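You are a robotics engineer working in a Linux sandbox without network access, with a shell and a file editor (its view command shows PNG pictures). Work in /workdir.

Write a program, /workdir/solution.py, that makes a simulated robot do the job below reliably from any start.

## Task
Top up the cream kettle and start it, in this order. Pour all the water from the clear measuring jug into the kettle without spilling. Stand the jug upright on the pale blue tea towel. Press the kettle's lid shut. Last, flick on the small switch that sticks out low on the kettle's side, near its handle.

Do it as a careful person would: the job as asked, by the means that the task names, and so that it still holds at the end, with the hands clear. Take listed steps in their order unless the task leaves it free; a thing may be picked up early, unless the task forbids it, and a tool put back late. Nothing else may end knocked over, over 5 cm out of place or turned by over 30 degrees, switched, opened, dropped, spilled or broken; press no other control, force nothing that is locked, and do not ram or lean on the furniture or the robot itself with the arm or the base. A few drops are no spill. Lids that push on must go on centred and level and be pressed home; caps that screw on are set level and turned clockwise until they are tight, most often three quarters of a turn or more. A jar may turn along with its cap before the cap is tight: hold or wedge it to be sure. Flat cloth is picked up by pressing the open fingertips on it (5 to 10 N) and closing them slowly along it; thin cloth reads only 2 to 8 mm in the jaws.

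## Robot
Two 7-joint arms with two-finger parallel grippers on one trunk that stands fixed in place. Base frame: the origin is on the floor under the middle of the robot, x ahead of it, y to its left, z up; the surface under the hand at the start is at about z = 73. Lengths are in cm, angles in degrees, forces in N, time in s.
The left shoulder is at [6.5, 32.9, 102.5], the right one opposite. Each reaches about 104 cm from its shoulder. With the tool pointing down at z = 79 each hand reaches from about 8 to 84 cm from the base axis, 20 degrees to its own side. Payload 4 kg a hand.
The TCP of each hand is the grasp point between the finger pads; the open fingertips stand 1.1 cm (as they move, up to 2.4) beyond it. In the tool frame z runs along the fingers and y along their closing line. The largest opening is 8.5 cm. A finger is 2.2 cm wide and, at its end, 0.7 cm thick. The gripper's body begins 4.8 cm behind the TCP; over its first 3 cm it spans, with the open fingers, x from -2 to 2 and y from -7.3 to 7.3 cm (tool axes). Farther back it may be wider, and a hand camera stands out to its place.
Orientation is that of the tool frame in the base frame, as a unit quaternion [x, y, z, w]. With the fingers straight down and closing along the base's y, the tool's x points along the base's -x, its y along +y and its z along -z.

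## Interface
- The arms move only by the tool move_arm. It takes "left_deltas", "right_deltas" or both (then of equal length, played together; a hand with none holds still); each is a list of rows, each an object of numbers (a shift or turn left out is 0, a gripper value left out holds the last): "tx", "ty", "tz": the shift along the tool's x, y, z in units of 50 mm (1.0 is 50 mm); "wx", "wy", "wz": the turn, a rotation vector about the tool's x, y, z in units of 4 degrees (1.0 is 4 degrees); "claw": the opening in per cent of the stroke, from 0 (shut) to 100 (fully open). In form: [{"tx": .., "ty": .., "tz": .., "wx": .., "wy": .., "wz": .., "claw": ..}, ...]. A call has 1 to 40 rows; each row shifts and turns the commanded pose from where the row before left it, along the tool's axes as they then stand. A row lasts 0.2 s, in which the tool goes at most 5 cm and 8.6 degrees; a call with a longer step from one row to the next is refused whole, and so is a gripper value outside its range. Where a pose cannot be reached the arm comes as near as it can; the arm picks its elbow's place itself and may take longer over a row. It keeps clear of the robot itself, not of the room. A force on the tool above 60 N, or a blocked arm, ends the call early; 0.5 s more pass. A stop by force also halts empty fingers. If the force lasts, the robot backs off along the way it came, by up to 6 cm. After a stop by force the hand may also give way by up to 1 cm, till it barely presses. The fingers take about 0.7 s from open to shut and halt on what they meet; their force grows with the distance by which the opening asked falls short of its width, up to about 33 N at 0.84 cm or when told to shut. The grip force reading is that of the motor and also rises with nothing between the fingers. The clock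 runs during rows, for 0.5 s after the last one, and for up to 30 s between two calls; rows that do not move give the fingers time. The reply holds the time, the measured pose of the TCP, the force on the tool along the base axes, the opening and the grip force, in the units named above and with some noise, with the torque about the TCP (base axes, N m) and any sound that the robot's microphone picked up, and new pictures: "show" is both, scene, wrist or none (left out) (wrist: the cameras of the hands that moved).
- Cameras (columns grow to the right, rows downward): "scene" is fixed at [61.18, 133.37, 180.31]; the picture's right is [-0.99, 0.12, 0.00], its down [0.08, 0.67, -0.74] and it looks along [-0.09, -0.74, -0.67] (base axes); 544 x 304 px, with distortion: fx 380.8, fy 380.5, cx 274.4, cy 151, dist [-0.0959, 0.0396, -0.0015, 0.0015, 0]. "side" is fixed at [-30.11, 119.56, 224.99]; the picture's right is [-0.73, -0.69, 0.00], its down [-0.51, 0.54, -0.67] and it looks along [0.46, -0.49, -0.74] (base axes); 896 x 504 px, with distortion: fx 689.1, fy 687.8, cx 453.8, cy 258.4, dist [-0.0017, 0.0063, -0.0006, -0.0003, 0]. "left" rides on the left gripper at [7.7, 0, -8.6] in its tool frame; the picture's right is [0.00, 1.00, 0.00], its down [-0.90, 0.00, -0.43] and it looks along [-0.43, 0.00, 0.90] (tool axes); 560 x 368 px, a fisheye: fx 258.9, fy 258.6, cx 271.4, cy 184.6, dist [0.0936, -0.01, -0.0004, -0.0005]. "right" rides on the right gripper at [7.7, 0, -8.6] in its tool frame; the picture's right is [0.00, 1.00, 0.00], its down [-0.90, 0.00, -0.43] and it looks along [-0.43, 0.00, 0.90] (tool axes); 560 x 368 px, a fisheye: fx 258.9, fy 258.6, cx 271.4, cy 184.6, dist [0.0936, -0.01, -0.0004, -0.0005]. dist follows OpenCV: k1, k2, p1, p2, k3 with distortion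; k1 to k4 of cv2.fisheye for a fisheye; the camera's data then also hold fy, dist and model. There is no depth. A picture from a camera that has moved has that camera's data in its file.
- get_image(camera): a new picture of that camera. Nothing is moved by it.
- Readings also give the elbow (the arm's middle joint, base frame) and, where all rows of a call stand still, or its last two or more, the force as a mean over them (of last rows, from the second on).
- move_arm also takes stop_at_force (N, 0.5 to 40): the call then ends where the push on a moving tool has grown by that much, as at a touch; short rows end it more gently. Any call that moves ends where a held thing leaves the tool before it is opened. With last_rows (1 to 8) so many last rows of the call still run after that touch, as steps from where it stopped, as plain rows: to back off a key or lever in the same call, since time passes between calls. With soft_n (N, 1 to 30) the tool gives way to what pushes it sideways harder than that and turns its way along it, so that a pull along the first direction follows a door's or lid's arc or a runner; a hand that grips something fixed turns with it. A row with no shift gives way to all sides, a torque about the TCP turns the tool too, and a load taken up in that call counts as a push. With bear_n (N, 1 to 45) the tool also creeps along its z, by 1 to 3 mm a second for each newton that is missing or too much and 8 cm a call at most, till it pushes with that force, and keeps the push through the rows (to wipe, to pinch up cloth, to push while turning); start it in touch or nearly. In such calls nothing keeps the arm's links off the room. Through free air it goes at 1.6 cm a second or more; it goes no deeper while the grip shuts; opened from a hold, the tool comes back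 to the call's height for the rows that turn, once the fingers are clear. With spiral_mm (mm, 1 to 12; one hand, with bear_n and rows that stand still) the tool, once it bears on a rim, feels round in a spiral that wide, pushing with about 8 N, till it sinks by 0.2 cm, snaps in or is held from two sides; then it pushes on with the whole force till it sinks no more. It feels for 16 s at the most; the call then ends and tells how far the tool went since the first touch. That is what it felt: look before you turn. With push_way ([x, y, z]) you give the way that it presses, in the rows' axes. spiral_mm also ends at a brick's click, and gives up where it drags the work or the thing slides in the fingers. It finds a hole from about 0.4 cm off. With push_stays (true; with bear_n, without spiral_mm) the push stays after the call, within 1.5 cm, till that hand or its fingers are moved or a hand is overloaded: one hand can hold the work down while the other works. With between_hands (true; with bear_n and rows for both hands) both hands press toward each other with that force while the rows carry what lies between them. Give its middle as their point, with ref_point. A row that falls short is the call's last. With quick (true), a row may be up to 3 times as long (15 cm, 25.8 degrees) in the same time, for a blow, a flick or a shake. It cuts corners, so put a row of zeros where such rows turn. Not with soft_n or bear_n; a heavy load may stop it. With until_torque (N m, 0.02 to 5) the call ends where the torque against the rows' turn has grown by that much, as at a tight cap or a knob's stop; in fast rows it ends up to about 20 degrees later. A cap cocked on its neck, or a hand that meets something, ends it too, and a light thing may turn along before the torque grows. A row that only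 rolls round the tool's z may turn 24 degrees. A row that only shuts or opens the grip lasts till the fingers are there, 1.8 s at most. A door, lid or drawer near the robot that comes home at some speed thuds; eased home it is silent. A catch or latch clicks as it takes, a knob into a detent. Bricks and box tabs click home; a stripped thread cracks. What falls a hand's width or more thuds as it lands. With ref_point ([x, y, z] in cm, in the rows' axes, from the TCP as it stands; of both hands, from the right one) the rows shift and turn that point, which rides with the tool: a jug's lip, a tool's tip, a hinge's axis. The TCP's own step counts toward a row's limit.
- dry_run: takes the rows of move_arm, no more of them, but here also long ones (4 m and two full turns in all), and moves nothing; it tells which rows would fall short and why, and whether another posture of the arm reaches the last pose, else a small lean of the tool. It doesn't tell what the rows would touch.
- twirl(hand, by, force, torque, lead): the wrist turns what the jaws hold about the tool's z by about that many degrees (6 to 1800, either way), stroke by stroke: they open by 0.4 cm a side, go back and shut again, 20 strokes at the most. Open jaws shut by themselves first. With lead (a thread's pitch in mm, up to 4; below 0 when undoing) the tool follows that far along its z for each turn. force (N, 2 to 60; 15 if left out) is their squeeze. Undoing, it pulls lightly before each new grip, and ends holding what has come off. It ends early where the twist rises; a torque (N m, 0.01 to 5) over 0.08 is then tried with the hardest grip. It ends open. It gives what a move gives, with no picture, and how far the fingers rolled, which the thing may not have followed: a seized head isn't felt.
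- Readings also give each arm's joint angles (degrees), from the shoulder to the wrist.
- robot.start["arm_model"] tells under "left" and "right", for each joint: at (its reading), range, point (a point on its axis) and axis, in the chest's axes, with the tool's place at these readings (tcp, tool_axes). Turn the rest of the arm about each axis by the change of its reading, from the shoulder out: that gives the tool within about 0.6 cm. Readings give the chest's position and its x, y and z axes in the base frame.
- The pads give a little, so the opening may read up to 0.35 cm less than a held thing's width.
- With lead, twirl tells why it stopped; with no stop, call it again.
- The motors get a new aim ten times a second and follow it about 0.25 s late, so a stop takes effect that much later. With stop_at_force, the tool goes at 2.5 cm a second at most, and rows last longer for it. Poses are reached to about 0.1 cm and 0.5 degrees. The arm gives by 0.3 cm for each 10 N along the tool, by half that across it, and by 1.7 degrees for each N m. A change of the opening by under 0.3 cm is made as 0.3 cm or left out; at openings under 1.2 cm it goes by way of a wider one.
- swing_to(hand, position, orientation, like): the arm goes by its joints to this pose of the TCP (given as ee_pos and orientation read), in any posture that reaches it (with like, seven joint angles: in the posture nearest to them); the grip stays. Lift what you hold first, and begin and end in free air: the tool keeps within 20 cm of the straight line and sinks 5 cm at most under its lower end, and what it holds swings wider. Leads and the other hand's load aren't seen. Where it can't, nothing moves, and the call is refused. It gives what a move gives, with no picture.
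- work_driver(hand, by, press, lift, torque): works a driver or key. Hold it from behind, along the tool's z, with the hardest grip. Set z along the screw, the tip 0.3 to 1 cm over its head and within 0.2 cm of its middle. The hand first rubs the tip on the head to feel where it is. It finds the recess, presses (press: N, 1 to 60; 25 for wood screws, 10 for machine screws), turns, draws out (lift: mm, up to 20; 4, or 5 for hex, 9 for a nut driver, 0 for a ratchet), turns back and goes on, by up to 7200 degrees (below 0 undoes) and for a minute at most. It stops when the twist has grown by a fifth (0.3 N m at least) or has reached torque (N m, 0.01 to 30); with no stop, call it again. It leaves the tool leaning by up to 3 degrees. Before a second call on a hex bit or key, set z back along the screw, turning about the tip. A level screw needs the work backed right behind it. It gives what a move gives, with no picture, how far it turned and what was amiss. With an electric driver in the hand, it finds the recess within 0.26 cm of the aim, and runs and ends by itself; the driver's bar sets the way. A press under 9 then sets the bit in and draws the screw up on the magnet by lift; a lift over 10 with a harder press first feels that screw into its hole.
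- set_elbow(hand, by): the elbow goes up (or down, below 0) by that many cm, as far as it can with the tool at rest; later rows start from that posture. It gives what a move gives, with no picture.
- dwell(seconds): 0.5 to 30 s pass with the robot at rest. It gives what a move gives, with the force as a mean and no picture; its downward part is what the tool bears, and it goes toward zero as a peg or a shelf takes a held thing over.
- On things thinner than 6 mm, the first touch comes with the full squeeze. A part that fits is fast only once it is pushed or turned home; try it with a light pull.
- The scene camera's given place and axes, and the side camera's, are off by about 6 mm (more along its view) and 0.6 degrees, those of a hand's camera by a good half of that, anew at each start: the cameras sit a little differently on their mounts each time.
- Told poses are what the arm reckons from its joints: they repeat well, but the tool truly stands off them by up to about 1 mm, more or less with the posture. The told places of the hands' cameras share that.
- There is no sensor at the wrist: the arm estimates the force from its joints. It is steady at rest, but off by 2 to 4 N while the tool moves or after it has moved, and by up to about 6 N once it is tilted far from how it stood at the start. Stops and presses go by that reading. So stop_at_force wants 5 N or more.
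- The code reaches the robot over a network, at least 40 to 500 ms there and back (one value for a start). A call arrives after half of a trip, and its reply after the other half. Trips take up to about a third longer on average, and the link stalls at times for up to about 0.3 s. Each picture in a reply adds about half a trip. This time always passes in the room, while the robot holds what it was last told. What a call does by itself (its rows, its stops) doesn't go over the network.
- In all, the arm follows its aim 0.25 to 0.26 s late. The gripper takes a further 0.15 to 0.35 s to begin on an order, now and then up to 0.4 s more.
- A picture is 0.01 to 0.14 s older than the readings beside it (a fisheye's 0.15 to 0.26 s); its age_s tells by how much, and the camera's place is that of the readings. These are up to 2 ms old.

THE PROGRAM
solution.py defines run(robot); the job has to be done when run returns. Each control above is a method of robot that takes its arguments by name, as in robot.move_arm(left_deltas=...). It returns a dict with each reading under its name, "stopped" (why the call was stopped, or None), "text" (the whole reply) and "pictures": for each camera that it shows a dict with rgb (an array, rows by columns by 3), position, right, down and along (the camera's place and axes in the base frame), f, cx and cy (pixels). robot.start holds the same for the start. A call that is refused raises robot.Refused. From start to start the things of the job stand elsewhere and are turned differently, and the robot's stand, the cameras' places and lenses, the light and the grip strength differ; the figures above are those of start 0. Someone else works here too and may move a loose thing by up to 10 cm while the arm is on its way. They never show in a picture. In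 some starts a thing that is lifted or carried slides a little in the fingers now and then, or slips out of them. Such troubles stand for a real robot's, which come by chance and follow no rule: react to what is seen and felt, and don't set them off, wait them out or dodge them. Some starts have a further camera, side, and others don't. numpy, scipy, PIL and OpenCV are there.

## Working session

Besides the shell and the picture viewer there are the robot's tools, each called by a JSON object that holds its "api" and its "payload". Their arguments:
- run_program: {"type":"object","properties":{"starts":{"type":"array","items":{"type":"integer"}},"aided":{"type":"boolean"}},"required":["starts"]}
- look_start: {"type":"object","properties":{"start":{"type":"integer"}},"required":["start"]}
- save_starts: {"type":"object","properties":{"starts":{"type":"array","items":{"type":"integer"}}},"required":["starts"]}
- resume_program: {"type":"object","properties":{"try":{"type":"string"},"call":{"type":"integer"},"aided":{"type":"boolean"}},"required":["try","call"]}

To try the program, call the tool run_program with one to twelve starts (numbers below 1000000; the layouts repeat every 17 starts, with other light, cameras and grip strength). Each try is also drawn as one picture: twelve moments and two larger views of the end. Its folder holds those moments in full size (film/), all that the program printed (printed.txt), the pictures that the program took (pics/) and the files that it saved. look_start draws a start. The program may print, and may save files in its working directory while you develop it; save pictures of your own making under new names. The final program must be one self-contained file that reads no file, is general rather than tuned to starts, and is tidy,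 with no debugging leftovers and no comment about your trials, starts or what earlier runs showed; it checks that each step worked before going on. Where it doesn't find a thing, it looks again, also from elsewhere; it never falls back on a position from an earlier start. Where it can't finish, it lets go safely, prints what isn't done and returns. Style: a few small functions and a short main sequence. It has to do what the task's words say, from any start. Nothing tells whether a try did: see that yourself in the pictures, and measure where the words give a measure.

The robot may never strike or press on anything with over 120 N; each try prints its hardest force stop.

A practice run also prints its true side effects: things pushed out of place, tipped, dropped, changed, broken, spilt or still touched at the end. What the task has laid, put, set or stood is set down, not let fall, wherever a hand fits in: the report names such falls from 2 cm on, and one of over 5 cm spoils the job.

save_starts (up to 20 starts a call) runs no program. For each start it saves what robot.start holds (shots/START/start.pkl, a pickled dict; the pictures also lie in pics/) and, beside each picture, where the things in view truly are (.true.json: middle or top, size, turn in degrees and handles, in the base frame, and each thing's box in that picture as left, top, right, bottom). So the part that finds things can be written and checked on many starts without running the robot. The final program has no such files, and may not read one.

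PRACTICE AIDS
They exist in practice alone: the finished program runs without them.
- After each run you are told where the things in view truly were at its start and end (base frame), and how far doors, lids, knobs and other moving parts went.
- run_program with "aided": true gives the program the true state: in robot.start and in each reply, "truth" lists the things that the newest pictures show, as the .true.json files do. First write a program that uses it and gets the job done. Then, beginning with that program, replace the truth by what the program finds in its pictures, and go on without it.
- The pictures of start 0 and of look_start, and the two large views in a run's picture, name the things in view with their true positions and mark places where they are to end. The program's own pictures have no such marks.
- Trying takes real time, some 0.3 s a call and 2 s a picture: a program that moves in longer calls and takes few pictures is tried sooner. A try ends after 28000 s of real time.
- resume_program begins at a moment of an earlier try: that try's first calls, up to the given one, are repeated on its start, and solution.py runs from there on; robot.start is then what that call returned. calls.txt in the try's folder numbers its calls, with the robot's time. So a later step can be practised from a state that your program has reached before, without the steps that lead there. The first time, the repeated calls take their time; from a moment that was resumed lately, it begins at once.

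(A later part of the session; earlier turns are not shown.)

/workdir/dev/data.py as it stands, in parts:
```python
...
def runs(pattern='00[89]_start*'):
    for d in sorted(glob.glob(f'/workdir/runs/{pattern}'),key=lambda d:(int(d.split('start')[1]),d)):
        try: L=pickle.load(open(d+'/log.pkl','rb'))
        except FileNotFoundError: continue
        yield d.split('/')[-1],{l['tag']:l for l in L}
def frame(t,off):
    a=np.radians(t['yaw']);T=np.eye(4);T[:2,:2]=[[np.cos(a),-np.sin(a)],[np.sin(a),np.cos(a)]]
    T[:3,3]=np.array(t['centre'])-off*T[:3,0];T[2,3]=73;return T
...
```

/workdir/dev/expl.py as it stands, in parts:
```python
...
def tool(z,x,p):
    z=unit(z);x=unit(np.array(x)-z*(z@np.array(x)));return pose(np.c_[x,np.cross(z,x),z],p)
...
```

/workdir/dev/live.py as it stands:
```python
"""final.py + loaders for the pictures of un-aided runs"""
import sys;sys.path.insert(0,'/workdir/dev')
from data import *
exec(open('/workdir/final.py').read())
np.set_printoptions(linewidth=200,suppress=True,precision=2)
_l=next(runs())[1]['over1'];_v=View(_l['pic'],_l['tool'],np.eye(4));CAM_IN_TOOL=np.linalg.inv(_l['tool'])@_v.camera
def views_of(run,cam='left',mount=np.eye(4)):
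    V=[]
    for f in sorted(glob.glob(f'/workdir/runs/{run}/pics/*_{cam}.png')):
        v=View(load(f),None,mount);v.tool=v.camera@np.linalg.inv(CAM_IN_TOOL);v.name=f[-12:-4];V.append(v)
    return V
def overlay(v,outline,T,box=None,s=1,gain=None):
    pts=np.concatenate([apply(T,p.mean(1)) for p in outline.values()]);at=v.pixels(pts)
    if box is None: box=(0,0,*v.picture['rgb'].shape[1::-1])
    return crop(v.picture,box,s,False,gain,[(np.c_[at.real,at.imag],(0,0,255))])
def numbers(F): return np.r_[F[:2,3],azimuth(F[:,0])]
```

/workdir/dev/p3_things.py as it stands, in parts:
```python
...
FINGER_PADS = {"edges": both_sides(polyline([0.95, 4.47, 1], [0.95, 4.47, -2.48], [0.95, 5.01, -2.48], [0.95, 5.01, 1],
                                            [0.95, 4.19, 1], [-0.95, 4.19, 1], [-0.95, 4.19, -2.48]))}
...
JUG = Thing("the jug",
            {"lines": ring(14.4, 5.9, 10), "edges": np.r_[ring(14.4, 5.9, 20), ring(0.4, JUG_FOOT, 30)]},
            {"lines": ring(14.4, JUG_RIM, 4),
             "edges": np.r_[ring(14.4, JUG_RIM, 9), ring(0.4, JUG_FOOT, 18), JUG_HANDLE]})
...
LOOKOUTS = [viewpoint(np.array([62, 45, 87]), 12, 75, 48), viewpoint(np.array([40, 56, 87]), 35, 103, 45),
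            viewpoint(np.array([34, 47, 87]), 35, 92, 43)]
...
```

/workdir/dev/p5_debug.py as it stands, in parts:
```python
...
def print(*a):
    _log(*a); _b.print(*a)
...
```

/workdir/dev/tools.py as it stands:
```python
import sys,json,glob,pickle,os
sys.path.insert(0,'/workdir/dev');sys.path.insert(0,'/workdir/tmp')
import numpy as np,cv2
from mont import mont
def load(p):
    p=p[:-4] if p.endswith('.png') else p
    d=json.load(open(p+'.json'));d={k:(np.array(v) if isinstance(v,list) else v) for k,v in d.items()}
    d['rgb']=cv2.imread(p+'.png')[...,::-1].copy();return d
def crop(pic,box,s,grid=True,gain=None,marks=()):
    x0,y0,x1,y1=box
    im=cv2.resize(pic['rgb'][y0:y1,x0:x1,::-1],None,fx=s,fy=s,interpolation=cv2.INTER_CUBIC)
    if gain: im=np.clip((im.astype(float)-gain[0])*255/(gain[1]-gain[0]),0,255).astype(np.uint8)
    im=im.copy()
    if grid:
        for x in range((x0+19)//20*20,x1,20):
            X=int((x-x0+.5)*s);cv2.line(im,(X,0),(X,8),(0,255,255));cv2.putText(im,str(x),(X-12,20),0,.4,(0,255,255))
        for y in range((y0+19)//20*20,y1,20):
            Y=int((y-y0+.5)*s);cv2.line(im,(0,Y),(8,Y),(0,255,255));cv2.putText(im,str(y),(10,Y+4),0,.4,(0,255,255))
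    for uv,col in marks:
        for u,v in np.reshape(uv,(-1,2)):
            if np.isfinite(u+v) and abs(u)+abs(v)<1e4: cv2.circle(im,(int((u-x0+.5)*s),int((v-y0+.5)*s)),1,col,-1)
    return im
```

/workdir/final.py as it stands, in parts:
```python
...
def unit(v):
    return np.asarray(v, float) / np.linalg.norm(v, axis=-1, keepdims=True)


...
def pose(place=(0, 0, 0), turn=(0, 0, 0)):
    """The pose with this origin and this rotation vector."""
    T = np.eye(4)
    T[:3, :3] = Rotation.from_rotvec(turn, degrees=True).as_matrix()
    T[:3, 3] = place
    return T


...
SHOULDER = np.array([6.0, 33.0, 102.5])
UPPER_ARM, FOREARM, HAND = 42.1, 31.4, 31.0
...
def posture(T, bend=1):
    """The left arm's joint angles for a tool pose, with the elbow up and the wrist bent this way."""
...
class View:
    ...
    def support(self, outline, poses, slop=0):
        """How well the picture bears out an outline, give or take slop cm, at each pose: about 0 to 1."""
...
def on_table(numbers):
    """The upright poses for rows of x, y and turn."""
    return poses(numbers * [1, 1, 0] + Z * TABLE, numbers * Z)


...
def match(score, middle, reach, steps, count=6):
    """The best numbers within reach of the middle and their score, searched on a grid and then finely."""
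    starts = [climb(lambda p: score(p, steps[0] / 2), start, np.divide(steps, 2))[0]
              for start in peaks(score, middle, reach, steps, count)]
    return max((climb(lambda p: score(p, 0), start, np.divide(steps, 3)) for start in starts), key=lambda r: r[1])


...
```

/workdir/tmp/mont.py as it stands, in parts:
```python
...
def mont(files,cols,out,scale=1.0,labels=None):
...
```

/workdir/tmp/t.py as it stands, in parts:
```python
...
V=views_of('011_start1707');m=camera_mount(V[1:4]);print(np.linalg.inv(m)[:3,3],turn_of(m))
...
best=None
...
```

```bash
cd /workdir && cat dev/data.py; cat runs/011_start1707/out.txt; ls runs/011_start1707 runs/011_start1707/pics | head -90
```

```text
import sys,glob,pickle
sys.path.insert(0,'/workdir/dev')
from tools import *
def runs(pattern='00[89]_start*'):
    for d in sorted(glob.glob(f'/workdir/runs/{pattern}'),key=lambda d:(int(d.split('start')[1]),d)):
        try: L=pickle.load(open(d+'/log.pkl','rb'))
        except FileNotFoundError: continue
        yield d.split('/')[-1],{l['tag']:l for l in L}
def frame(t,off):
    a=np.radians(t['yaw']);T=np.eye(4);T[:2,:2]=[[np.cos(a),-np.sin(a)],[np.sin(a),np.cos(a)]]
    T[:3,3]=np.array(t['centre'])-off*T[:3,0];T[2,3]=73;return T
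def bgr(p): return np.ascontiguousarray(p['rgb'][...,::-1])
  swing right [23, -13, 0, 109, 6, 61, -15] 
  swing left [-8, -10, 3, 97, 1, 52, 0] [-12, -9, 0, 97, 0, 52, 0]
  swing left [-32, 11, 3, 66, 0, 91, 0] [-34, 11, 0, 65, 0, 91, -1]
  swing left [-19, -19, 0, 100, 6, 77, -16] [-19, -19, 0, 100, 6, 77, -16]
camera_mount survey  [0.1, -0.5, -0.48, 0.0] score 0.76 next - cpu 1.2
find survey the jug [33.14, 51.12, 3.08] score 0.33 next 0.16 cpu 4.7
find survey the kettle [72.58, 53.8, -90.42] score 0.41 next 0.05 cpu 4.3
plan 50
  swing left [-25, 13, 3, 74, -1, 93, 25] [-27, 13, 0, 74, 0, 93, 24]
find approach the jug [32.86, 50.96, 3.42] score 0.46 next 0.19 cpu 0.9
find approach the jug [32.65, 51.0, 3.75] score 0.43 next 0.17 cpu 1.0
find turn_jug the jug [32.74, 50.83, 53.0] score 0.5 next 0.18 cpu 0.9
plan 0
  swing left [-42, 10, -3, 95, 63, 0, -29] [-40, 10, 0, 95, 69, 0, -35]
  swing left [-84, 23, 4, 77, 141, -106, -57] [-86, 23, 0, 77, 142, -105, -59]
find approach the jug [32.83, 50.25, 54.33] score 0.39 next 0.21 cpu 1.0
find approach the jug [32.4, 49.82, 53.58] score 0.27 next 0.16 cpu 1.2
Trying again: the jug is not where it was
  swing left [-40, 10, 0, 95, 64, 0, -23] [-40, 10, 0, 95, 66, 0, -26]
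  swing left [-14, -10, -1, 97, -1, 52, 1] [-12, -9, 0, 97, 0, 52, 0]
  swing left [-32, 11, 3, 65, 0, 91, 0] [-34, 11, 0, 65, 0, 91, -1]
  swing left [-19, -19, 0, 100, 6, 77, -16] [-19, -19, 0, 100, 6, 77, -16]
camera_mount survey  [0.11, -0.48, -0.5, 0.06] score 0.75 next - cpu 1.0
find survey the jug [33.14, 50.8, 53.5] score 0.34 next 0.16 cpu 3.8
plan 0
  swing left [-41, 10, -2, 95, 65, 0, -28] [-40, 10, 0, 95, 74, 0, -38]
  swing left [-84, 23, 3, 78, 141, -105, -58] [-86, 23, 0, 77, 142, -105, -59]
find approach the jug [32.84, 50.29, 53.83] score 0.39 next 0.22 cpu 0.9
find approach the jug [32.58, 49.51, 55.17] score 0.27 next 0.17 cpu 0.9
Trying again: the jug is not where it was
  swing left [-43, 10, -3, 95, 64, 0, -23] [-40, 10, 0, 95, 66, 0, -26]
  swing left [-13, -9, -1, 97, 0, 52, 0] [-12, -9, 0, 97, 0, 52, 0]
  swing left [-32, 11, 3, 66, -1, 91, 0] [-34, 11, 0, 65, 0, 91, -1]
  swing left [-19, -19, 0, 100, 6, 77, -16] [-19, -19, 0, 100, 6, 77, -16]
camera_mount survey  [0.12, -0.52, -0.43, 0.01] score 0.76 next - cpu 1.0
find survey the jug [33.14, 50.86, 53.08] score 0.35 next 0.17 cpu 3.5
plan 0
  swing left [-42, 10, -2, 95, 66, 0, -29] [-40, 10, 0, 95, 74, 0, -37]
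  swing left [-84, 23, 4, 77, 141, -106, -58] [-86, 23, 0, 77, 142, -105, -59]
find approach the jug [32.82, 50.33, 53.92] score 0.36 next 0.21 cpu 0.8
find approach the jug [32.38, 49.76, 53.83] score 0.26 next 0.17 cpu 0.9
Trying again: the jug is not where it was
  swing left [-41, 10, -1, 95, 66, 0, -25] [-40, 10, 0, 95, 66, 0, -26]
  swing left [-14, -10, -2, 97, -1, 52, 1] [-12, -9, 0, 97, 0, 52, 0]
  swing left [-32, 11, 4, 66, -1, 91, 0] [-34, 11, 0, 65, 0, 91, -1]
  swing left [-19, -19, 0, 100, 6, 77, -16] [-19, -19, 0, 100, 6, 77, -16]
camera_mount survey  [0.11, -0.5, -0.48, 0.11] score 0.76 next - cpu 0.9
find survey the jug [33.17, 50.8, 53.58] score 0.35 next 0.16 cpu 4.2
plan 0
  swing left [-39, 10, 1, 95, 68, 0, -31] [-40, 10, 0, 95, 74, 0, -37]
  swing left [-84, 23, 4, 78, 140, -105, -58] [-86, 23, 0, 77, 142, -105, -59]
find approach the jug [32.83, 50.3, 54.42] score 0.38 next 0.22 cpu 0.8
find approach the jug [32.51, 49.65, 54.79] score 0.27 next 0.16 cpu 1.0
Trying again: the jug is not where it was
  swing left [-40, 10, 0, 95, 65, 0, -25] [-40, 10, 0, 95, 66, 0, -26]
  swing left [-14, -10, -1, 97, -1, 52, 1] [-12, -9, 0, 97, 0, 52, 0]
  swing left [-32, 11, 3, 65, 0, 91, 0] [-34, 11, 0, 65, 0, 91, -1]
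  swing left [-19, -19, 0, 100, 6, 77, -16] [-19, -19, 0, 100, 6, 77, -16]
camera_mount survey  [0.11, -0.52, -0.48, 0.01] score 0.76 next - cpu 1.1
find survey the jug [33.13, 50.79, 53.67] score 0.35 next 0.17 cpu 4.1
plan 0
  swing left [-45, 10, -6, 94, 69, 1, -31] [-40, 10, 0, 95, 74, 0, -37]
  swing left [-84, 23, 3, 78, 141, -105, -58] [-86, 23, 0, 77, 142, -105, -59]
find approach the jug [32.8, 50.35, 53.83] score 0.39 next 0.22 cpu 1.0
find approach the jug [32.46, 50.65, 49.96] score 0.29 next 0.17 cpu 1.0
find carry_to_kettle the kettle [72.41, 53.33, -87.67] score 0.54 next - cpu 0.9
in_hand pour  [0.29, 0.15, -0.67] score 0.39 next - cpu 0.3
find_towel stand_on_towel  [49.5, -25.25, 7.88] score 0.87 next - cpu 0.3
  swing right [-32, 6, 0, 73, 0, 100, -82] 
in_hand set_down  [0.24, 0.2, -0.58] score 0.37 next - cpu 0.3
touch 6 True above end 1.82
find stand_on_towel the jug [49.03, -26.81, 5.84] score 0.33 next 0.13 cpu 1.0
  swing left [-12, 10, -2, 95, 69, 0, -58] [-10, 10, 0, 95, 65, 0, -55]
  swing left [-18, 14, 0, 87, 0, 38, 0] [-17, 14, 0, 87, 0, 39, 0]
find shut_lid the kettle [72.28, 53.83, -89.5] score 0.63 next 0.18 cpu 0.8
touch 10 True above end 2.06
find shut_lid the kettle [72.4, 53.76, -89.5] score 0.54 next 0.3 cpu 0.6
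  swing left [-12, 16, -3, 72, 7, 76, 157] [-9, 16, 0, 72, 6, 76, 158]
find switch_on the kettle [71.76, 53.66, -90.83] score 0.41 next - cpu 0.8
touch 8 False above end 0.4
Done: the kettle is topped up, shut and switched on, and the jug stands on the towel.
runs/011_start1707:
calls.txt
film
film.png
out.txt
pics
printed.txt
solution.py

runs/011_start1707/pics:
000_left.json
000_left.png
000_right.json
000_right.png
000_scene.json
000_scene.png
000_side.json
000_side.png
005_left.json
005_left.png
007_left.json
007_left.png
010_left.json
010_left.png
014_left.json
014_left.png
016_left.json
016_left.png
024_left.json
024_left.png
032_left.json
032_left.png
034_left.json
034_left.png
043_left.json
043_left.png
045_left.json
045_left.png
048_left.json
048_left.png
054_left.json
054_left.png
056_left.json
056_left.png
064_left.json
064_left.png
067_left.json
067_left.png
069_left.json
069_left.png
074_left.json
074_left.png
077_left.json
077_left.png
084_left.json
084_left.png
087_left.json
087_left.png
089_left.json
089_left.png
094_left.json
094_left.png
097_left.json
097_left.png
104_left.json
104_left.png
106_left.json
106_left.png
109_left.json
109_left.png
114_left.json
114_left.png
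116_left.json
116_left.png
123_left.json
123_left.png
124_left.json
124_left.png
133_right.json
133_right.png
139_left.json
139_left.png
146_left.json
146_left.png
154_left.json
154_left.png
162_left.json
162_left.png
163_left.json
163_left.png
```

```bash
cd /workdir && ls -t tmp | head -20; cat runs/011_start1707/printed.txt | head -30; sed -n 1,45p runs/011_start1707/calls.txt | cut -c1-120; cat runs/011_start1707/pics/034_left.json
```

```text
m.png
t.py
stats.py
o1.txt
o2.txt
t2.py
t3.py
avg2.py
b.png
a.png
fmounts.pkl
e6.py
e5.py
mounts.pkl
e4.py
e3.py
e2.py
e1.py
avg.py
plan2.py
Trying again: the jug is not where it was
Trying again: the jug is not where it was
Trying again: the jug is not where it was
Trying again: the jug is not where it was
Done: the kettle is topped up, shut and switched on, and the jug stands on the towel.
1 8.3 s swing_to
2 17.3 s swing_to
3 17.3 s get_image
4 20.1 s swing_to
5 20.2 s get_image
6 22.6 s swing_to
7 22.6 s get_image
8 35.8 s swing_to
9 37.2 s move_arm
10 37.3 s get_image
11 39.9 s move_arm
12 39.9 s get_image
13 42.2 s move_arm
14 44.8 s move_arm
15 48.0 s move_arm
16 50.3 s move_arm
17 51.7 s move_arm
18 51.8 s get_image
19 54.8 s move_arm
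20 60.2 s swing_to
21 66.3 s swing_to
22 67.4 s move_arm
23 67.5 s get_image
24 70.8 s move_arm
25 70.9 s get_image
26 74.3 s move_arm
27 76.7 s move_arm
28 83.0 s swing_to
29 87.0 s swing_to
30 89.7 s move_arm
31 89.8 s get_image
32 92.6 s swing_to
33 92.7 s get_image
34 95.0 s swing_to
35 95.1 s get_image
36 104.7 s swing_to
37 110.8 s swing_to
38 111.9 s move_arm
39 112.0 s get_image
40 115.1 s move_arm
41 115.2 s get_image
42 118.3 s move_arm
43 120.7 s move_arm
44 127.0 s swing_to
45 131.0 s swing_to
{"position": [29.42, 65.85, 95.93], "right": [-0.5832, -0.8111, 0.0445], "down": [-0.6426, 0.4272, -0.636], "along": [0.4969, -0.3995, -0.7703], "f": 258.9, "cx": 271.4, "cy": 184.6, "fy": 258.6, "dist": [0.0936, -0.01, -0.0004, -0.0005], "model": "fisheye", "age_s": 0.207}
```

```bash
cd /workdir && cat tmp/t.py; cat dev/tools.py; cat tmp/mont.py
```

```text
import sys;sys.path.insert(0,'/workdir/dev')
from live import *
V=views_of('011_start1707');m=camera_mount(V[1:4]);print(np.linalg.inv(m)[:3,3],turn_of(m))
for v in V: v.mount=m
J=pose([32.5,51.0,73],Z*4);J2=pose([32.5,51.0,73],Z*54);K=pose([72,53.8,73],Z*-90)
def err(p):
    for v in V: v.mount=np.linalg.inv(pose(p[:3],p[3:]))
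    return
def score(P,slop):
    out=[]
    for p in P:
        err(p);out.append(np.mean([v.support(JUG.outline,J[None],slop)[0] for v in V[1:6]]+[v.support(OPEN_KETTLE.outline,K[None],slop)[0] for v in V[1:3]]+[v.support(FINGER_PADS,v.tool[None],slop/3)[0] for v in V[1:4]]))
    return np.array(out)
from scipy.optimize import minimize
best=None
for x0 in (np.zeros(6),np.r_[np.linalg.inv(m)[:3,3],0,0,0]):
    x=x0
    for slop in (.5,.2,0):
        r=minimize(lambda p:-score([p],slop)[0],x,method='Nelder-Mead',options=dict(initial_simplex=x+np.r_[np.zeros((1,6)),np.eye(6)*(.1+slop/2)],maxfev=500));x=r.x
    print(x,-r.fun)
    if best is None or r.fun<best.fun: best=r
ims=[]
for mm in (m,np.linalg.inv(pose(best.x[:3],best.x[3:]))):
    V[2].mount=mm;print(V[2].support(FINGER_PADS,V[2].tool[None]))
    ims+=[overlay(V[2],FINGER_PADS,V[2].tool,(110,200,210,310),4),overlay(V[2],FINGER_PADS,V[2].tool,(340,200,440,310),4)]
mont(ims,4,'/workdir/tmp/m.png')
import sys,json,glob,pickle,os
sys.path.insert(0,'/workdir/dev');sys.path.insert(0,'/workdir/tmp')
import numpy as np,cv2
from mont import mont
def load(p):
    p=p[:-4] if p.endswith('.png') else p
    d=json.load(open(p+'.json'));d={k:(np.array(v) if isinstance(v,list) else v) for k,v in d.items()}
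    d['rgb']=cv2.imread(p+'.png')[...,::-1].copy();return d
def crop(pic,box,s,grid=True,gain=None,marks=()):
    x0,y0,x1,y1=box
    im=cv2.resize(pic['rgb'][y0:y1,x0:x1,::-1],None,fx=s,fy=s,interpolation=cv2.INTER_CUBIC)
    if gain: im=np.clip((im.astype(float)-gain[0])*255/(gain[1]-gain[0]),0,255).astype(np.uint8)
    im=im.copy()
    if grid:
        for x in range((x0+19)//20*20,x1,20):
            X=int((x-x0+.5)*s);cv2.line(im,(X,0),(X,8),(0,255,255));cv2.putText(im,str(x),(X-12,20),0,.4,(0,255,255))
        for y in range((y0+19)//20*20,y1,20):
            Y=int((y-y0+.5)*s);cv2.line(im,(0,Y),(8,Y),(0,255,255));cv2.putText(im,str(y),(10,Y+4),0,.4,(0,255,255))
    for uv,col in marks:
        for u,v in np.reshape(uv,(-1,2)):
            if np.isfinite(u+v) and abs(u)+abs(v)<1e4: cv2.circle(im,(int((u-x0+.5)*s),int((v-y0+.5)*s)),1,col,-1)
    return im
import sys,cv2,numpy as np
def mont(files,cols,out,scale=1.0,labels=None):
    ims=[cv2.imread(f) if isinstance(f,str) else f for f in files]
    ims=[cv2.resize(i,None,fx=scale,fy=scale,interpolation=cv2.INTER_AREA if scale<1 else cv2.INTER_CUBIC) for i in ims]
    h=max(i.shape[0] for i in ims);w=max(i.shape[1] for i in ims)
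    rows=(len(ims)+cols-1)//cols
    M=np.zeros((rows*h,cols*w,3),np.uint8)
    for k,i in enumerate(ims):
        r,c=divmod(k,cols);M[r*h:r*h+i.shape[0],c*w:c*w+i.shape[1]]=i
        if labels: cv2.putText(M,str(labels[k]),(c*w+4,r*h+16),0,0.55,(0,0,255),2)
    cv2.imwrite(out,M)
if __name__=='__main__':
    mont(sys.argv[4:],int(sys.argv[2]),sys.argv[1],float(sys.argv[3]),[f.split('/')[-1][:-4] for f in sys.argv[4:]])
```

```bash
cd /workdir && cat >> tmp/t.py <<'E'
print([v.name for v in V[:12]])
for mm in (m,np.linalg.inv(pose(best.x[:3],best.x[3:]))):
    print('mount')
    for i,Jn in ((4,J),(5,J),(6,J2),(7,J2),(8,J2)):
        v=V[i];v.mount=mm
        p,s=match(lambda n,slop:v.support(JUG.outline,on_table(n),slop),numbers(Jn),[1.5,1.5,6],[.3,.3,2])
        print(v.name,p,round(s,2),'pads',v.support(FINGER_PADS,v.tool[None]))
ims=[]
for mm in (m,np.linalg.inv(pose(best.x[:3],best.x[3:]))):
    for i in (7,8):
        V[i].mount=mm;ims.append(overlay(V[i],JUG.outline,J2,(150,0,560,368),2))
mont(ims,2,'/workdir/tmp/m.png')
E
python3 tmp/t.py
```

```text
[ 0.09 -0.45 -0.49] [ 0.    0.   -0.01]
[ 0.03 -0.31 -0.54  0.86  0.32  0.04] 0.532334282464301
[ 0.03 -0.31 -0.54  0.86  0.32  0.04] 0.532334471661706
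[0.77]
[0.76]
['000_left', '005_left', '007_left', '010_left', '014_left', '016_left', '024_left', '032_left', '034_left', '043_left', '045_left', '048_left']
mount
014_left [32.92 50.96  3.54] 0.46 pads [0.7]
016_left [32.71 51.01  3.58] 0.42 pads [0.04]
024_left [32.79 50.88 53.  ] 0.5 pads [0.04]
032_left [32.86 50.21 54.37] 0.39 pads [0.12]
034_left [32.8  50.51 52.71] 0.25 pads [-0.01]
mount
014_left [32.54 51.03  3.54] 0.48 pads [0.7]
016_left [32.47 50.99  3.83] 0.48 pads [0.04]
024_left [32.57 50.69 52.58] 0.45 pads [0.05]
032_left [32.56 50.64 53.62] 0.45 pads [0.11]
034_left [32.78 50.57 53.92] 0.37 pads [0.]
```

View /workdir/tmp/m.png

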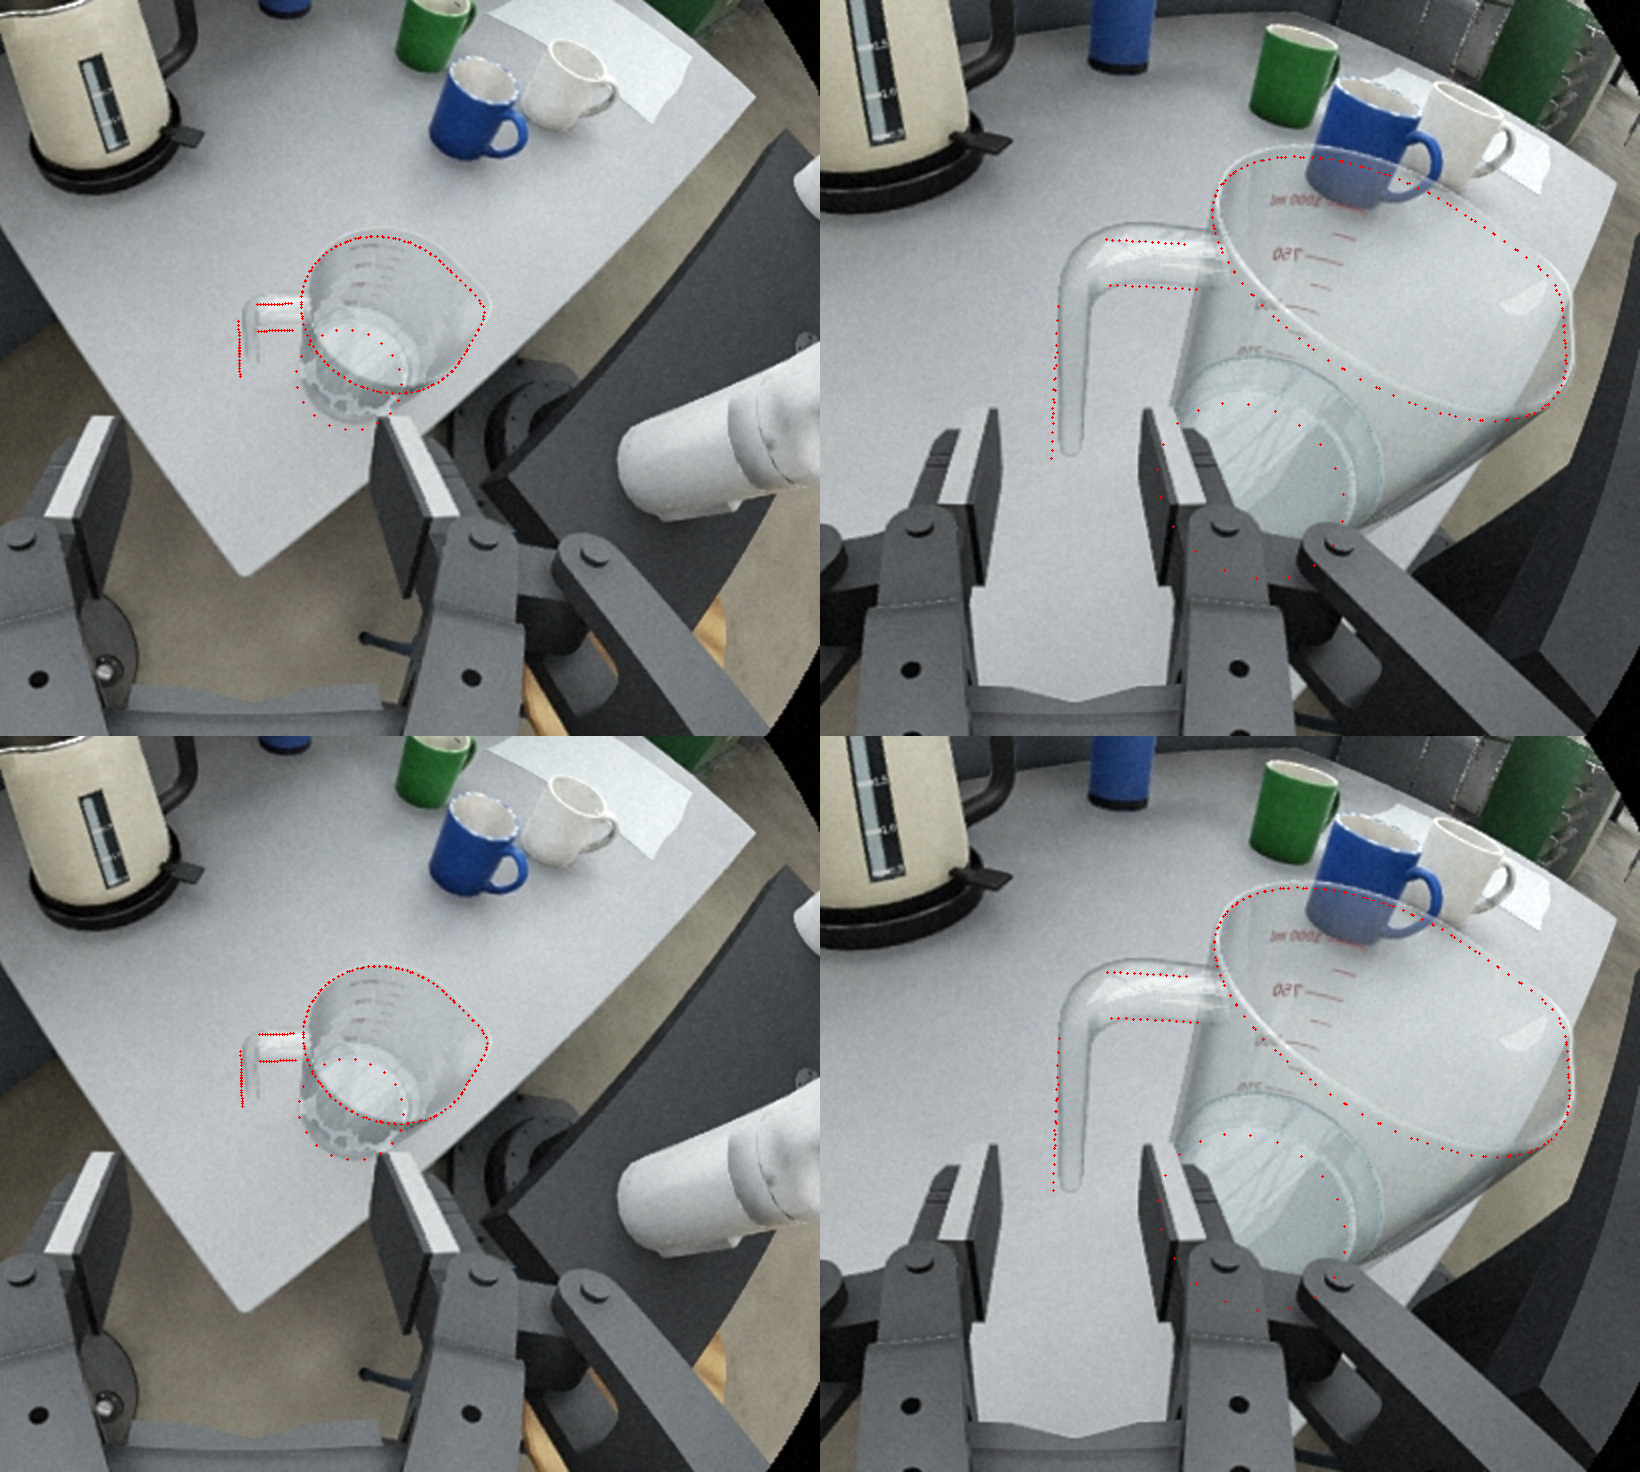

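```bash
cd /workdir && cat > tmp/t4.py <<'E'
import sys;sys.path.insert(0,'/workdir/dev')
from live import *
ims=[]
for r,i in (('011_start1707',2),('011_start1702',1)):
    V=views_of(r);ims.append(crop(V[i].picture,(0,190,560,368),3,True,(0,170)))
mont(ims,1,'/workdir/tmp/m.png')
E
python3 tmp/t4.py
```

```text
(no output)
```

View /workdir/tmp/m.png

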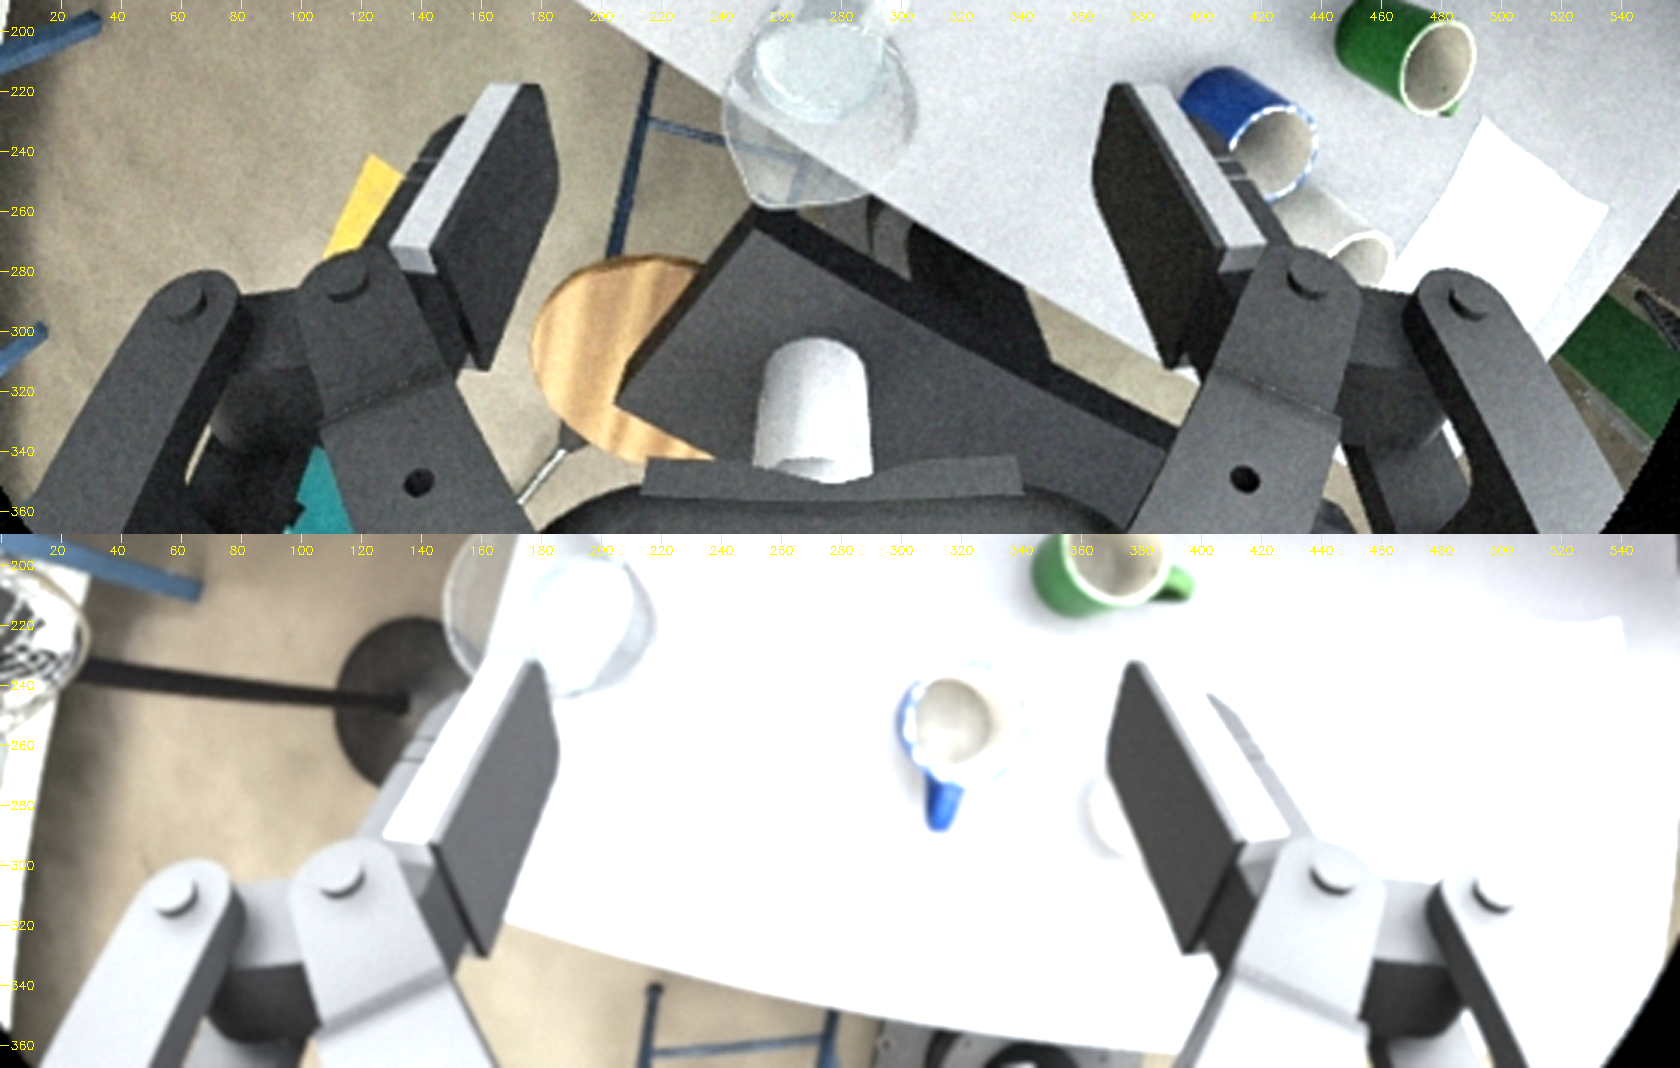

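```bash
cd /workdir && cat > tmp/t4.py <<'E'
import sys;sys.path.insert(0,'/workdir/dev')
from live import *
for n,L in runs():
    t=list(L.values())[-1]['last']
    f=[ (k,np.round(v['centre'],0).tolist(),np.round(v['size'],0).tolist()) for k,v in t.items() if 'fan' in k]
    t0=L['over1']['last']
    print(n,'kettle',numbers(frame(t0['kettle'],3.2)),'jug',numbers(frame(t0['measuring jug'],1.5)),f)
E
python3 tmp/t4.py; cat runs/011_start1706/out.txt | head -30
```

```text
008_start0 kettle [ 67.   53.8 -90. ] jug [  47.96   61.86 -166.  ] []
008_start1 kettle [ 72.   53.8 -90. ] jug [  48.28   55.13 -171.  ] []
008_start2 kettle [ 77.   53.8 -90. ] jug [53.14 61.08 33.  ] []
008_start3 kettle [ 72.   58.8 -90. ] jug [  45.36   67.04 -167.  ] []
008_start4 kettle [ 72.   58.8 -90. ] jug [48.07 64.34 65.  ] []
008_start5 kettle [ 72.   53.8 -90. ] jug [  39.98   55.94 -136.  ] []
008_start6 kettle [ 77.   53.8 -90. ] jug [ 55.2   61.08 118.  ] []
008_start7 kettle [ 72.   53.8 -90. ] jug [32.5 51.   4. ] []
008_start8 kettle [ 72.   53.8 -90. ] jug [ 37.27  61.19 156.  ] []
009_start9 kettle [ 72.   53.8 -90. ] jug [  35.13   56.84 -163.  ] []
009_start10 kettle [ 67.   58.9 -90. ] jug [ 45.79  57.98 109.  ] []
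009_start11 kettle [ 72.   53.8 -90. ] jug [ 46.49  52.88 109.  ] []
009_start12 kettle [ 72.   53.8 -90. ] jug [  42.59   49.16 -174.  ] []
009_start13 kettle [ 67.   53.8 -90. ] jug [ 30.94  39.3  111.  ] []
009_start14 kettle [ 67.   53.8 -90. ] jug [  46.52   51.9  -133.  ] []
009_start15 kettle [ 72.   58.8 -90. ] jug [51.91 49.81 98.  ] []
009_start16 kettle [ 67.   53.8 -90. ] jug [30.16 57.21 96.  ] []
  swing right [20, -13, -2, 109, 5, 61, -14] 
  swing left [-12, -10, 0, 97, 0, 52, 0] [-12, -9, 0, 97, 0, 52, 0]
  swing left [-31, 11, 4, 66, -1, 91, 0] [-34, 11, 0, 65, 0, 91, -1]
  swing left [-19, -19, 0, 100, 6, 77, -16] [-19, -19, 0, 100, 6, 77, -16]
camera_mount survey  [-0.3, -0.65, -0.25, 0.21] score 0.78 next - cpu 1.6
find survey the jug [55.27, 61.23, 118.83] score 0.51 next 0.18 cpu 4.7
find survey the kettle [76.92, 53.88, -91.0] score 0.41 next 0.06 cpu 4.6
plan -10
  swing left [-39, 37, 2, 36, -1, 106, -79] [-39, 38, 0, 36, 0, 107, -80]
find approach the jug [55.24, 60.95, 118.13] score 0.65 next 0.3 cpu 0.9
find approach the jug [55.25, 61.06, 118.63] score 0.47 next 0.22 cpu 0.8
find turn_jug the jug [55.22, 60.99, 108.21] score 0.55 next 0.23 cpu 0.7
plan 0
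  swing left [-39, 36, 0, 38, 0, 106, -70] [-40, 10, 0, 95, 68, 0, -90]
Trying again: it found no way there; nothing moved
  swing left [-12, -10, 0, 97, -1, 52, 1] [-12, -9, 0, 97, 0, 52, 0]
  swing left [-32, 11, 3, 65, 0, 91, 0] [-34, 11, 0, 65, 0, 91, -1]
  swing left [-20, -20, 0, 100, 6, 76, -15] [-19, -19, 0, 100, 6, 77, -16]
camera_mount survey  [-0.3, -0.64, -0.24, 0.28] score 0.78 next - cpu 1.2
find survey the jug [55.28, 61.17, 109.0] score 0.53 next 0.18 cpu 3.7
plan 0
  swing left [-41, 10, -1, 95, 63, 0, -55] [-40, 10, 0, 95, 71, 0, -63]
  swing left [-57, -4, 8, 110, 136, -48, -111] [-65, -3, 0, 110, 136, -48, -111]
find approach the jug [55.27, 61.12, 108.67] score 0.63 next 0.35 cpu 0.6
find approach the jug [55.29, 60.99, 110.29] score 0.63 next 0.17 cpu 0.8
find carry_to_kettle the kettle [76.95, 53.7, -92.42] score 0.58 next 0.18 cpu 0.7
in_hand pour  [-0.77, -0.66, 6.04] score 0.46 next - cpu 0.4
find_towel stand_on_towel  [54.04, -24.58, 8.06] score 0.84 next - cpu 0.3
  swing right [-29, 6, 5, 73, 0, 100, -82] 
in_hand set_down  [-0.31, -1.24, 9.38] score 0.5 next - cpu 0.4
```

```bash
cd /workdir && cat > tmp/t4.py <<'E'
import sys,re,ast;sys.path.insert(0,'/workdir/dev')
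from live import *
def fk(q):
    T=pose(SHOULDER,-Z*q[0])@pose(turn=Y*q[1])@pose(Z*UPPER_ARM,-Z*q[2])@pose(turn=Y*q[3])@pose(Z*FOREARM,Z*q[4])@pose(turn=Y*q[5])@pose(Z*HAND,Z*(q[6]+180))
    return T
print(fk(posture(LOOKOUTS[2]))-LOOKOUTS[2])
def dev(a,b):
    a,b=np.array(a,float),np.array(b,float)
    P=np.array([fk(a+u*(b-a))[:3,3] for u in np.linspace(0,1,41)]);d=unit(P[-1]-P[0])
    t=np.clip((P-P[0])@d,0,np.linalg.norm(P[-1]-P[0]))
    return np.linalg.norm(P-P[0]-t[:,None]*d,axis=1).max(),min(P[0,2],P[-1,2])-P[:,2].min(),P[:,1].max(),np.linalg.norm(P-P[0]-np.linspace(0,1,41)[:,None]*(P[-1]-P[0]),axis=1).max()
print('refused',np.round(dev([-39,36,0,38,0,106,-70],[-40,10,0,95,68,0,-90]),1),'planar',np.round(dev([-39,36,0,38,0,106,-70],[-40,10,0,95,0,0,-70]),1))
R=[]
for f in sorted(glob.glob('/workdir/runs/01[01]*/out.txt')):
    q=[ast.literal_eval(re.search(r'\[.*?\]',l)[0]) for l in open(f) if l.startswith('  swing left')]
    for a,b in zip(q,q[1:]):
        if abs(b[5])<3 or abs(a[5])<3: R.append((np.round(dev(a,b),1).tolist(),f[14:28],a,b))
for r in sorted(R,reverse=True)[:14]: print(r)
print(sorted(R,key=lambda r:-r[0][2])[:5])
E
python3 tmp/t4.py; python3 - <<'E'
import json,glob
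for f in glob.glob('/workdir/shots/2/pics/*side*.true.json')+glob.glob('/workdir/shots/4/pics/*scene*.true.json'):
    for t in json.load(open(f)) if isinstance(json.load(open(f)),list) else json.load(open(f)).values():
        if 'fan' in str(t): print(str(t)[:600])
E
```

```text
[[ 0. -0.  0.  0.]
 [-0. -0.  0.  0.]
 [ 0. -0.  0.  0.]
 [ 0.  0.  0.  0.]]
refused [14.1  0.1 87.  15. ] planar [ 6.8  0.3 77.1  6.8]
([14.2, 0.0, 68.9, 14.8], '010_start16/ou', [-108, 3, 6, 103, 137, -91, -66], [-11, 10, -1, 95, 71, 0, -59])
([13.8, 0.5, 83.7, 13.8], '011_start1708/', [-52, 11, 3, 77, 0, 92, -100], [-40, 10, 0, 95, 63, 0, -63])
([13.6, 0.4, 85.4, 13.8], '011_start1703/', [-46, 18, 1, 68, 0, 94, -146], [-41, 10, -1, 95, 67, 0, -77])
([12.7, 0.0, 66.1, 13.3], '011_start1709/', [-101, -2, 6, 108, 135, -84, -72], [-11, 10, -1, 95, 68, 0, -58])
([11.8, 0.0, 64.9, 12.2], '011_start1708/', [-96, -4, 7, 110, 133, -76, -81], [-10, 10, 0, 95, 70, 0, -59])
([11.4, 0.5, 81.4, 12.3], '011_start1711/', [-37, 23, 2, 61, -1, 97, -71], [-40, 10, 1, 95, 58, 0, -59])
([10.9, 0.0, 87.0, 11.6], '011_start1705/', [-46, 10, -7, 94, 72, 1, 25], [-75, -1, 21, 107, 134, -80, -77])
([10.8, 0.4, 86.0, 12.1], '011_start1709/', [-45, -3, 2, 92, 0, 91, -150], [-45, 10, -5, 95, 67, 1, -58])
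([10.7, 0.5, 83.1, 12.8], '011_start1700/', [-37, 15, 3, 71, -1, 93, -153], [-41, 10, -2, 95, 68, 0, -76])
([10.0, 0.2, 89.5, 12.6], '011_start1704/', [-41, 36, 1, 38, 0, 106, -25], [-44, 10, -4, 95, 58, 1, -54])
([10.0, 0.0, 67.7, 10.3], '011_start1703/', [-82, -3, 3, 110, 133, -58, -98], [-10, 10, 0, 95, 70, 0, -58])
([9.5, 0.5, 87.8, 11.6], '011_start1710/', [-42, 27, 3, 54, -1, 99, -66], [-44, 10, -5, 95, 56, 0, -62])
([8.7, 0.3, 80.6, 11.0], '010_start13/ou', [-32, -7, 2, 96, 0, 91, -77], [-42, 10, -2, 95, 66, 0, -40])
([8.7, 0.0, 84.2, 9.7], '011_start1701/', [-44, 10, -5, 94, 70, 1, -68], [-68, 2, 13, 104, 132, -72, -84])
[([10.0, 0.2, 89.5, 12.6], '011_start1704/', [-41, 36, 1, 38, 0, 106, -25], [-44, 10, -4, 95, 58, 1, -54]), ([9.5, 0.5, 87.8, 11.6], '011_start1710/', [-42, 27, 3, 54, -1, 99, -66], [-44, 10, -5, 95, 56, 0, -62]), ([5.5, 0.3, 87.0, 10.6], '011_start1705/', [-27, 0, 4, 89, 0, 91, -12], [-46, 10, -7, 94, 72, 1, 25]), ([10.9, 0.0, 87.0, 11.6], '011_start1705/', [-46, 10, -7, 94, 72, 1, 25], [-75, -1, 21, 107, 134, -80, -77]), ([10.8, 0.4, 86.0, 12.1], '011_start1709/', [-45, -3, 2, 92, 0, 91, -150], [-45, 10, -5, 95, 67, 1, -58])]
```

```bash
cd /workdir && ls shots | head -30; ls shots/2 shots/2/pics; grep -l fan shots/*/pics/*.true.json | head -40; python3 - <<'E'
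import json,glob
seen=set()
for f in sorted(glob.glob('/workdir/shots/*/pics/*.true.json')):
    d=json.load(open(f));s=f.split('/')[3]
    items=d if isinstance(d,list) else d.get('things',list(d.values()))
    for t in items:
        if 'fan' in str(t) and s not in seen: seen.add(s);print(s,str(t)[:330])
E
```

```text
0
1
10
11
12
13
14
15
16
2
3
4
5
6
7
8
9
shots/2:
pics
start.pkl

shots/2/pics:
000_left.json
000_left.png
000_left.true.json
000_right.json
000_right.png
000_right.true.json
000_scene.json
000_scene.png
000_scene.true.json
000_side.json
000_side.png
000_side.true.json
```

```bash
cd /workdir && python3 tmp/mont.py tmp/m.png 2 0.9 shots/2/pics/000_side.png shots/4/pics/000_s*.png shots/8/pics/000_scene.png; ls runs/011_start1704/film
```

```text
00_0s.png
01_17s.png
02_37s.png
03_61s.png
04_74s.png
05_91s.png
06_104s.png
07_120s.png
08_143s.png
09_173s.png
10_195s.png
11_208s.png
```

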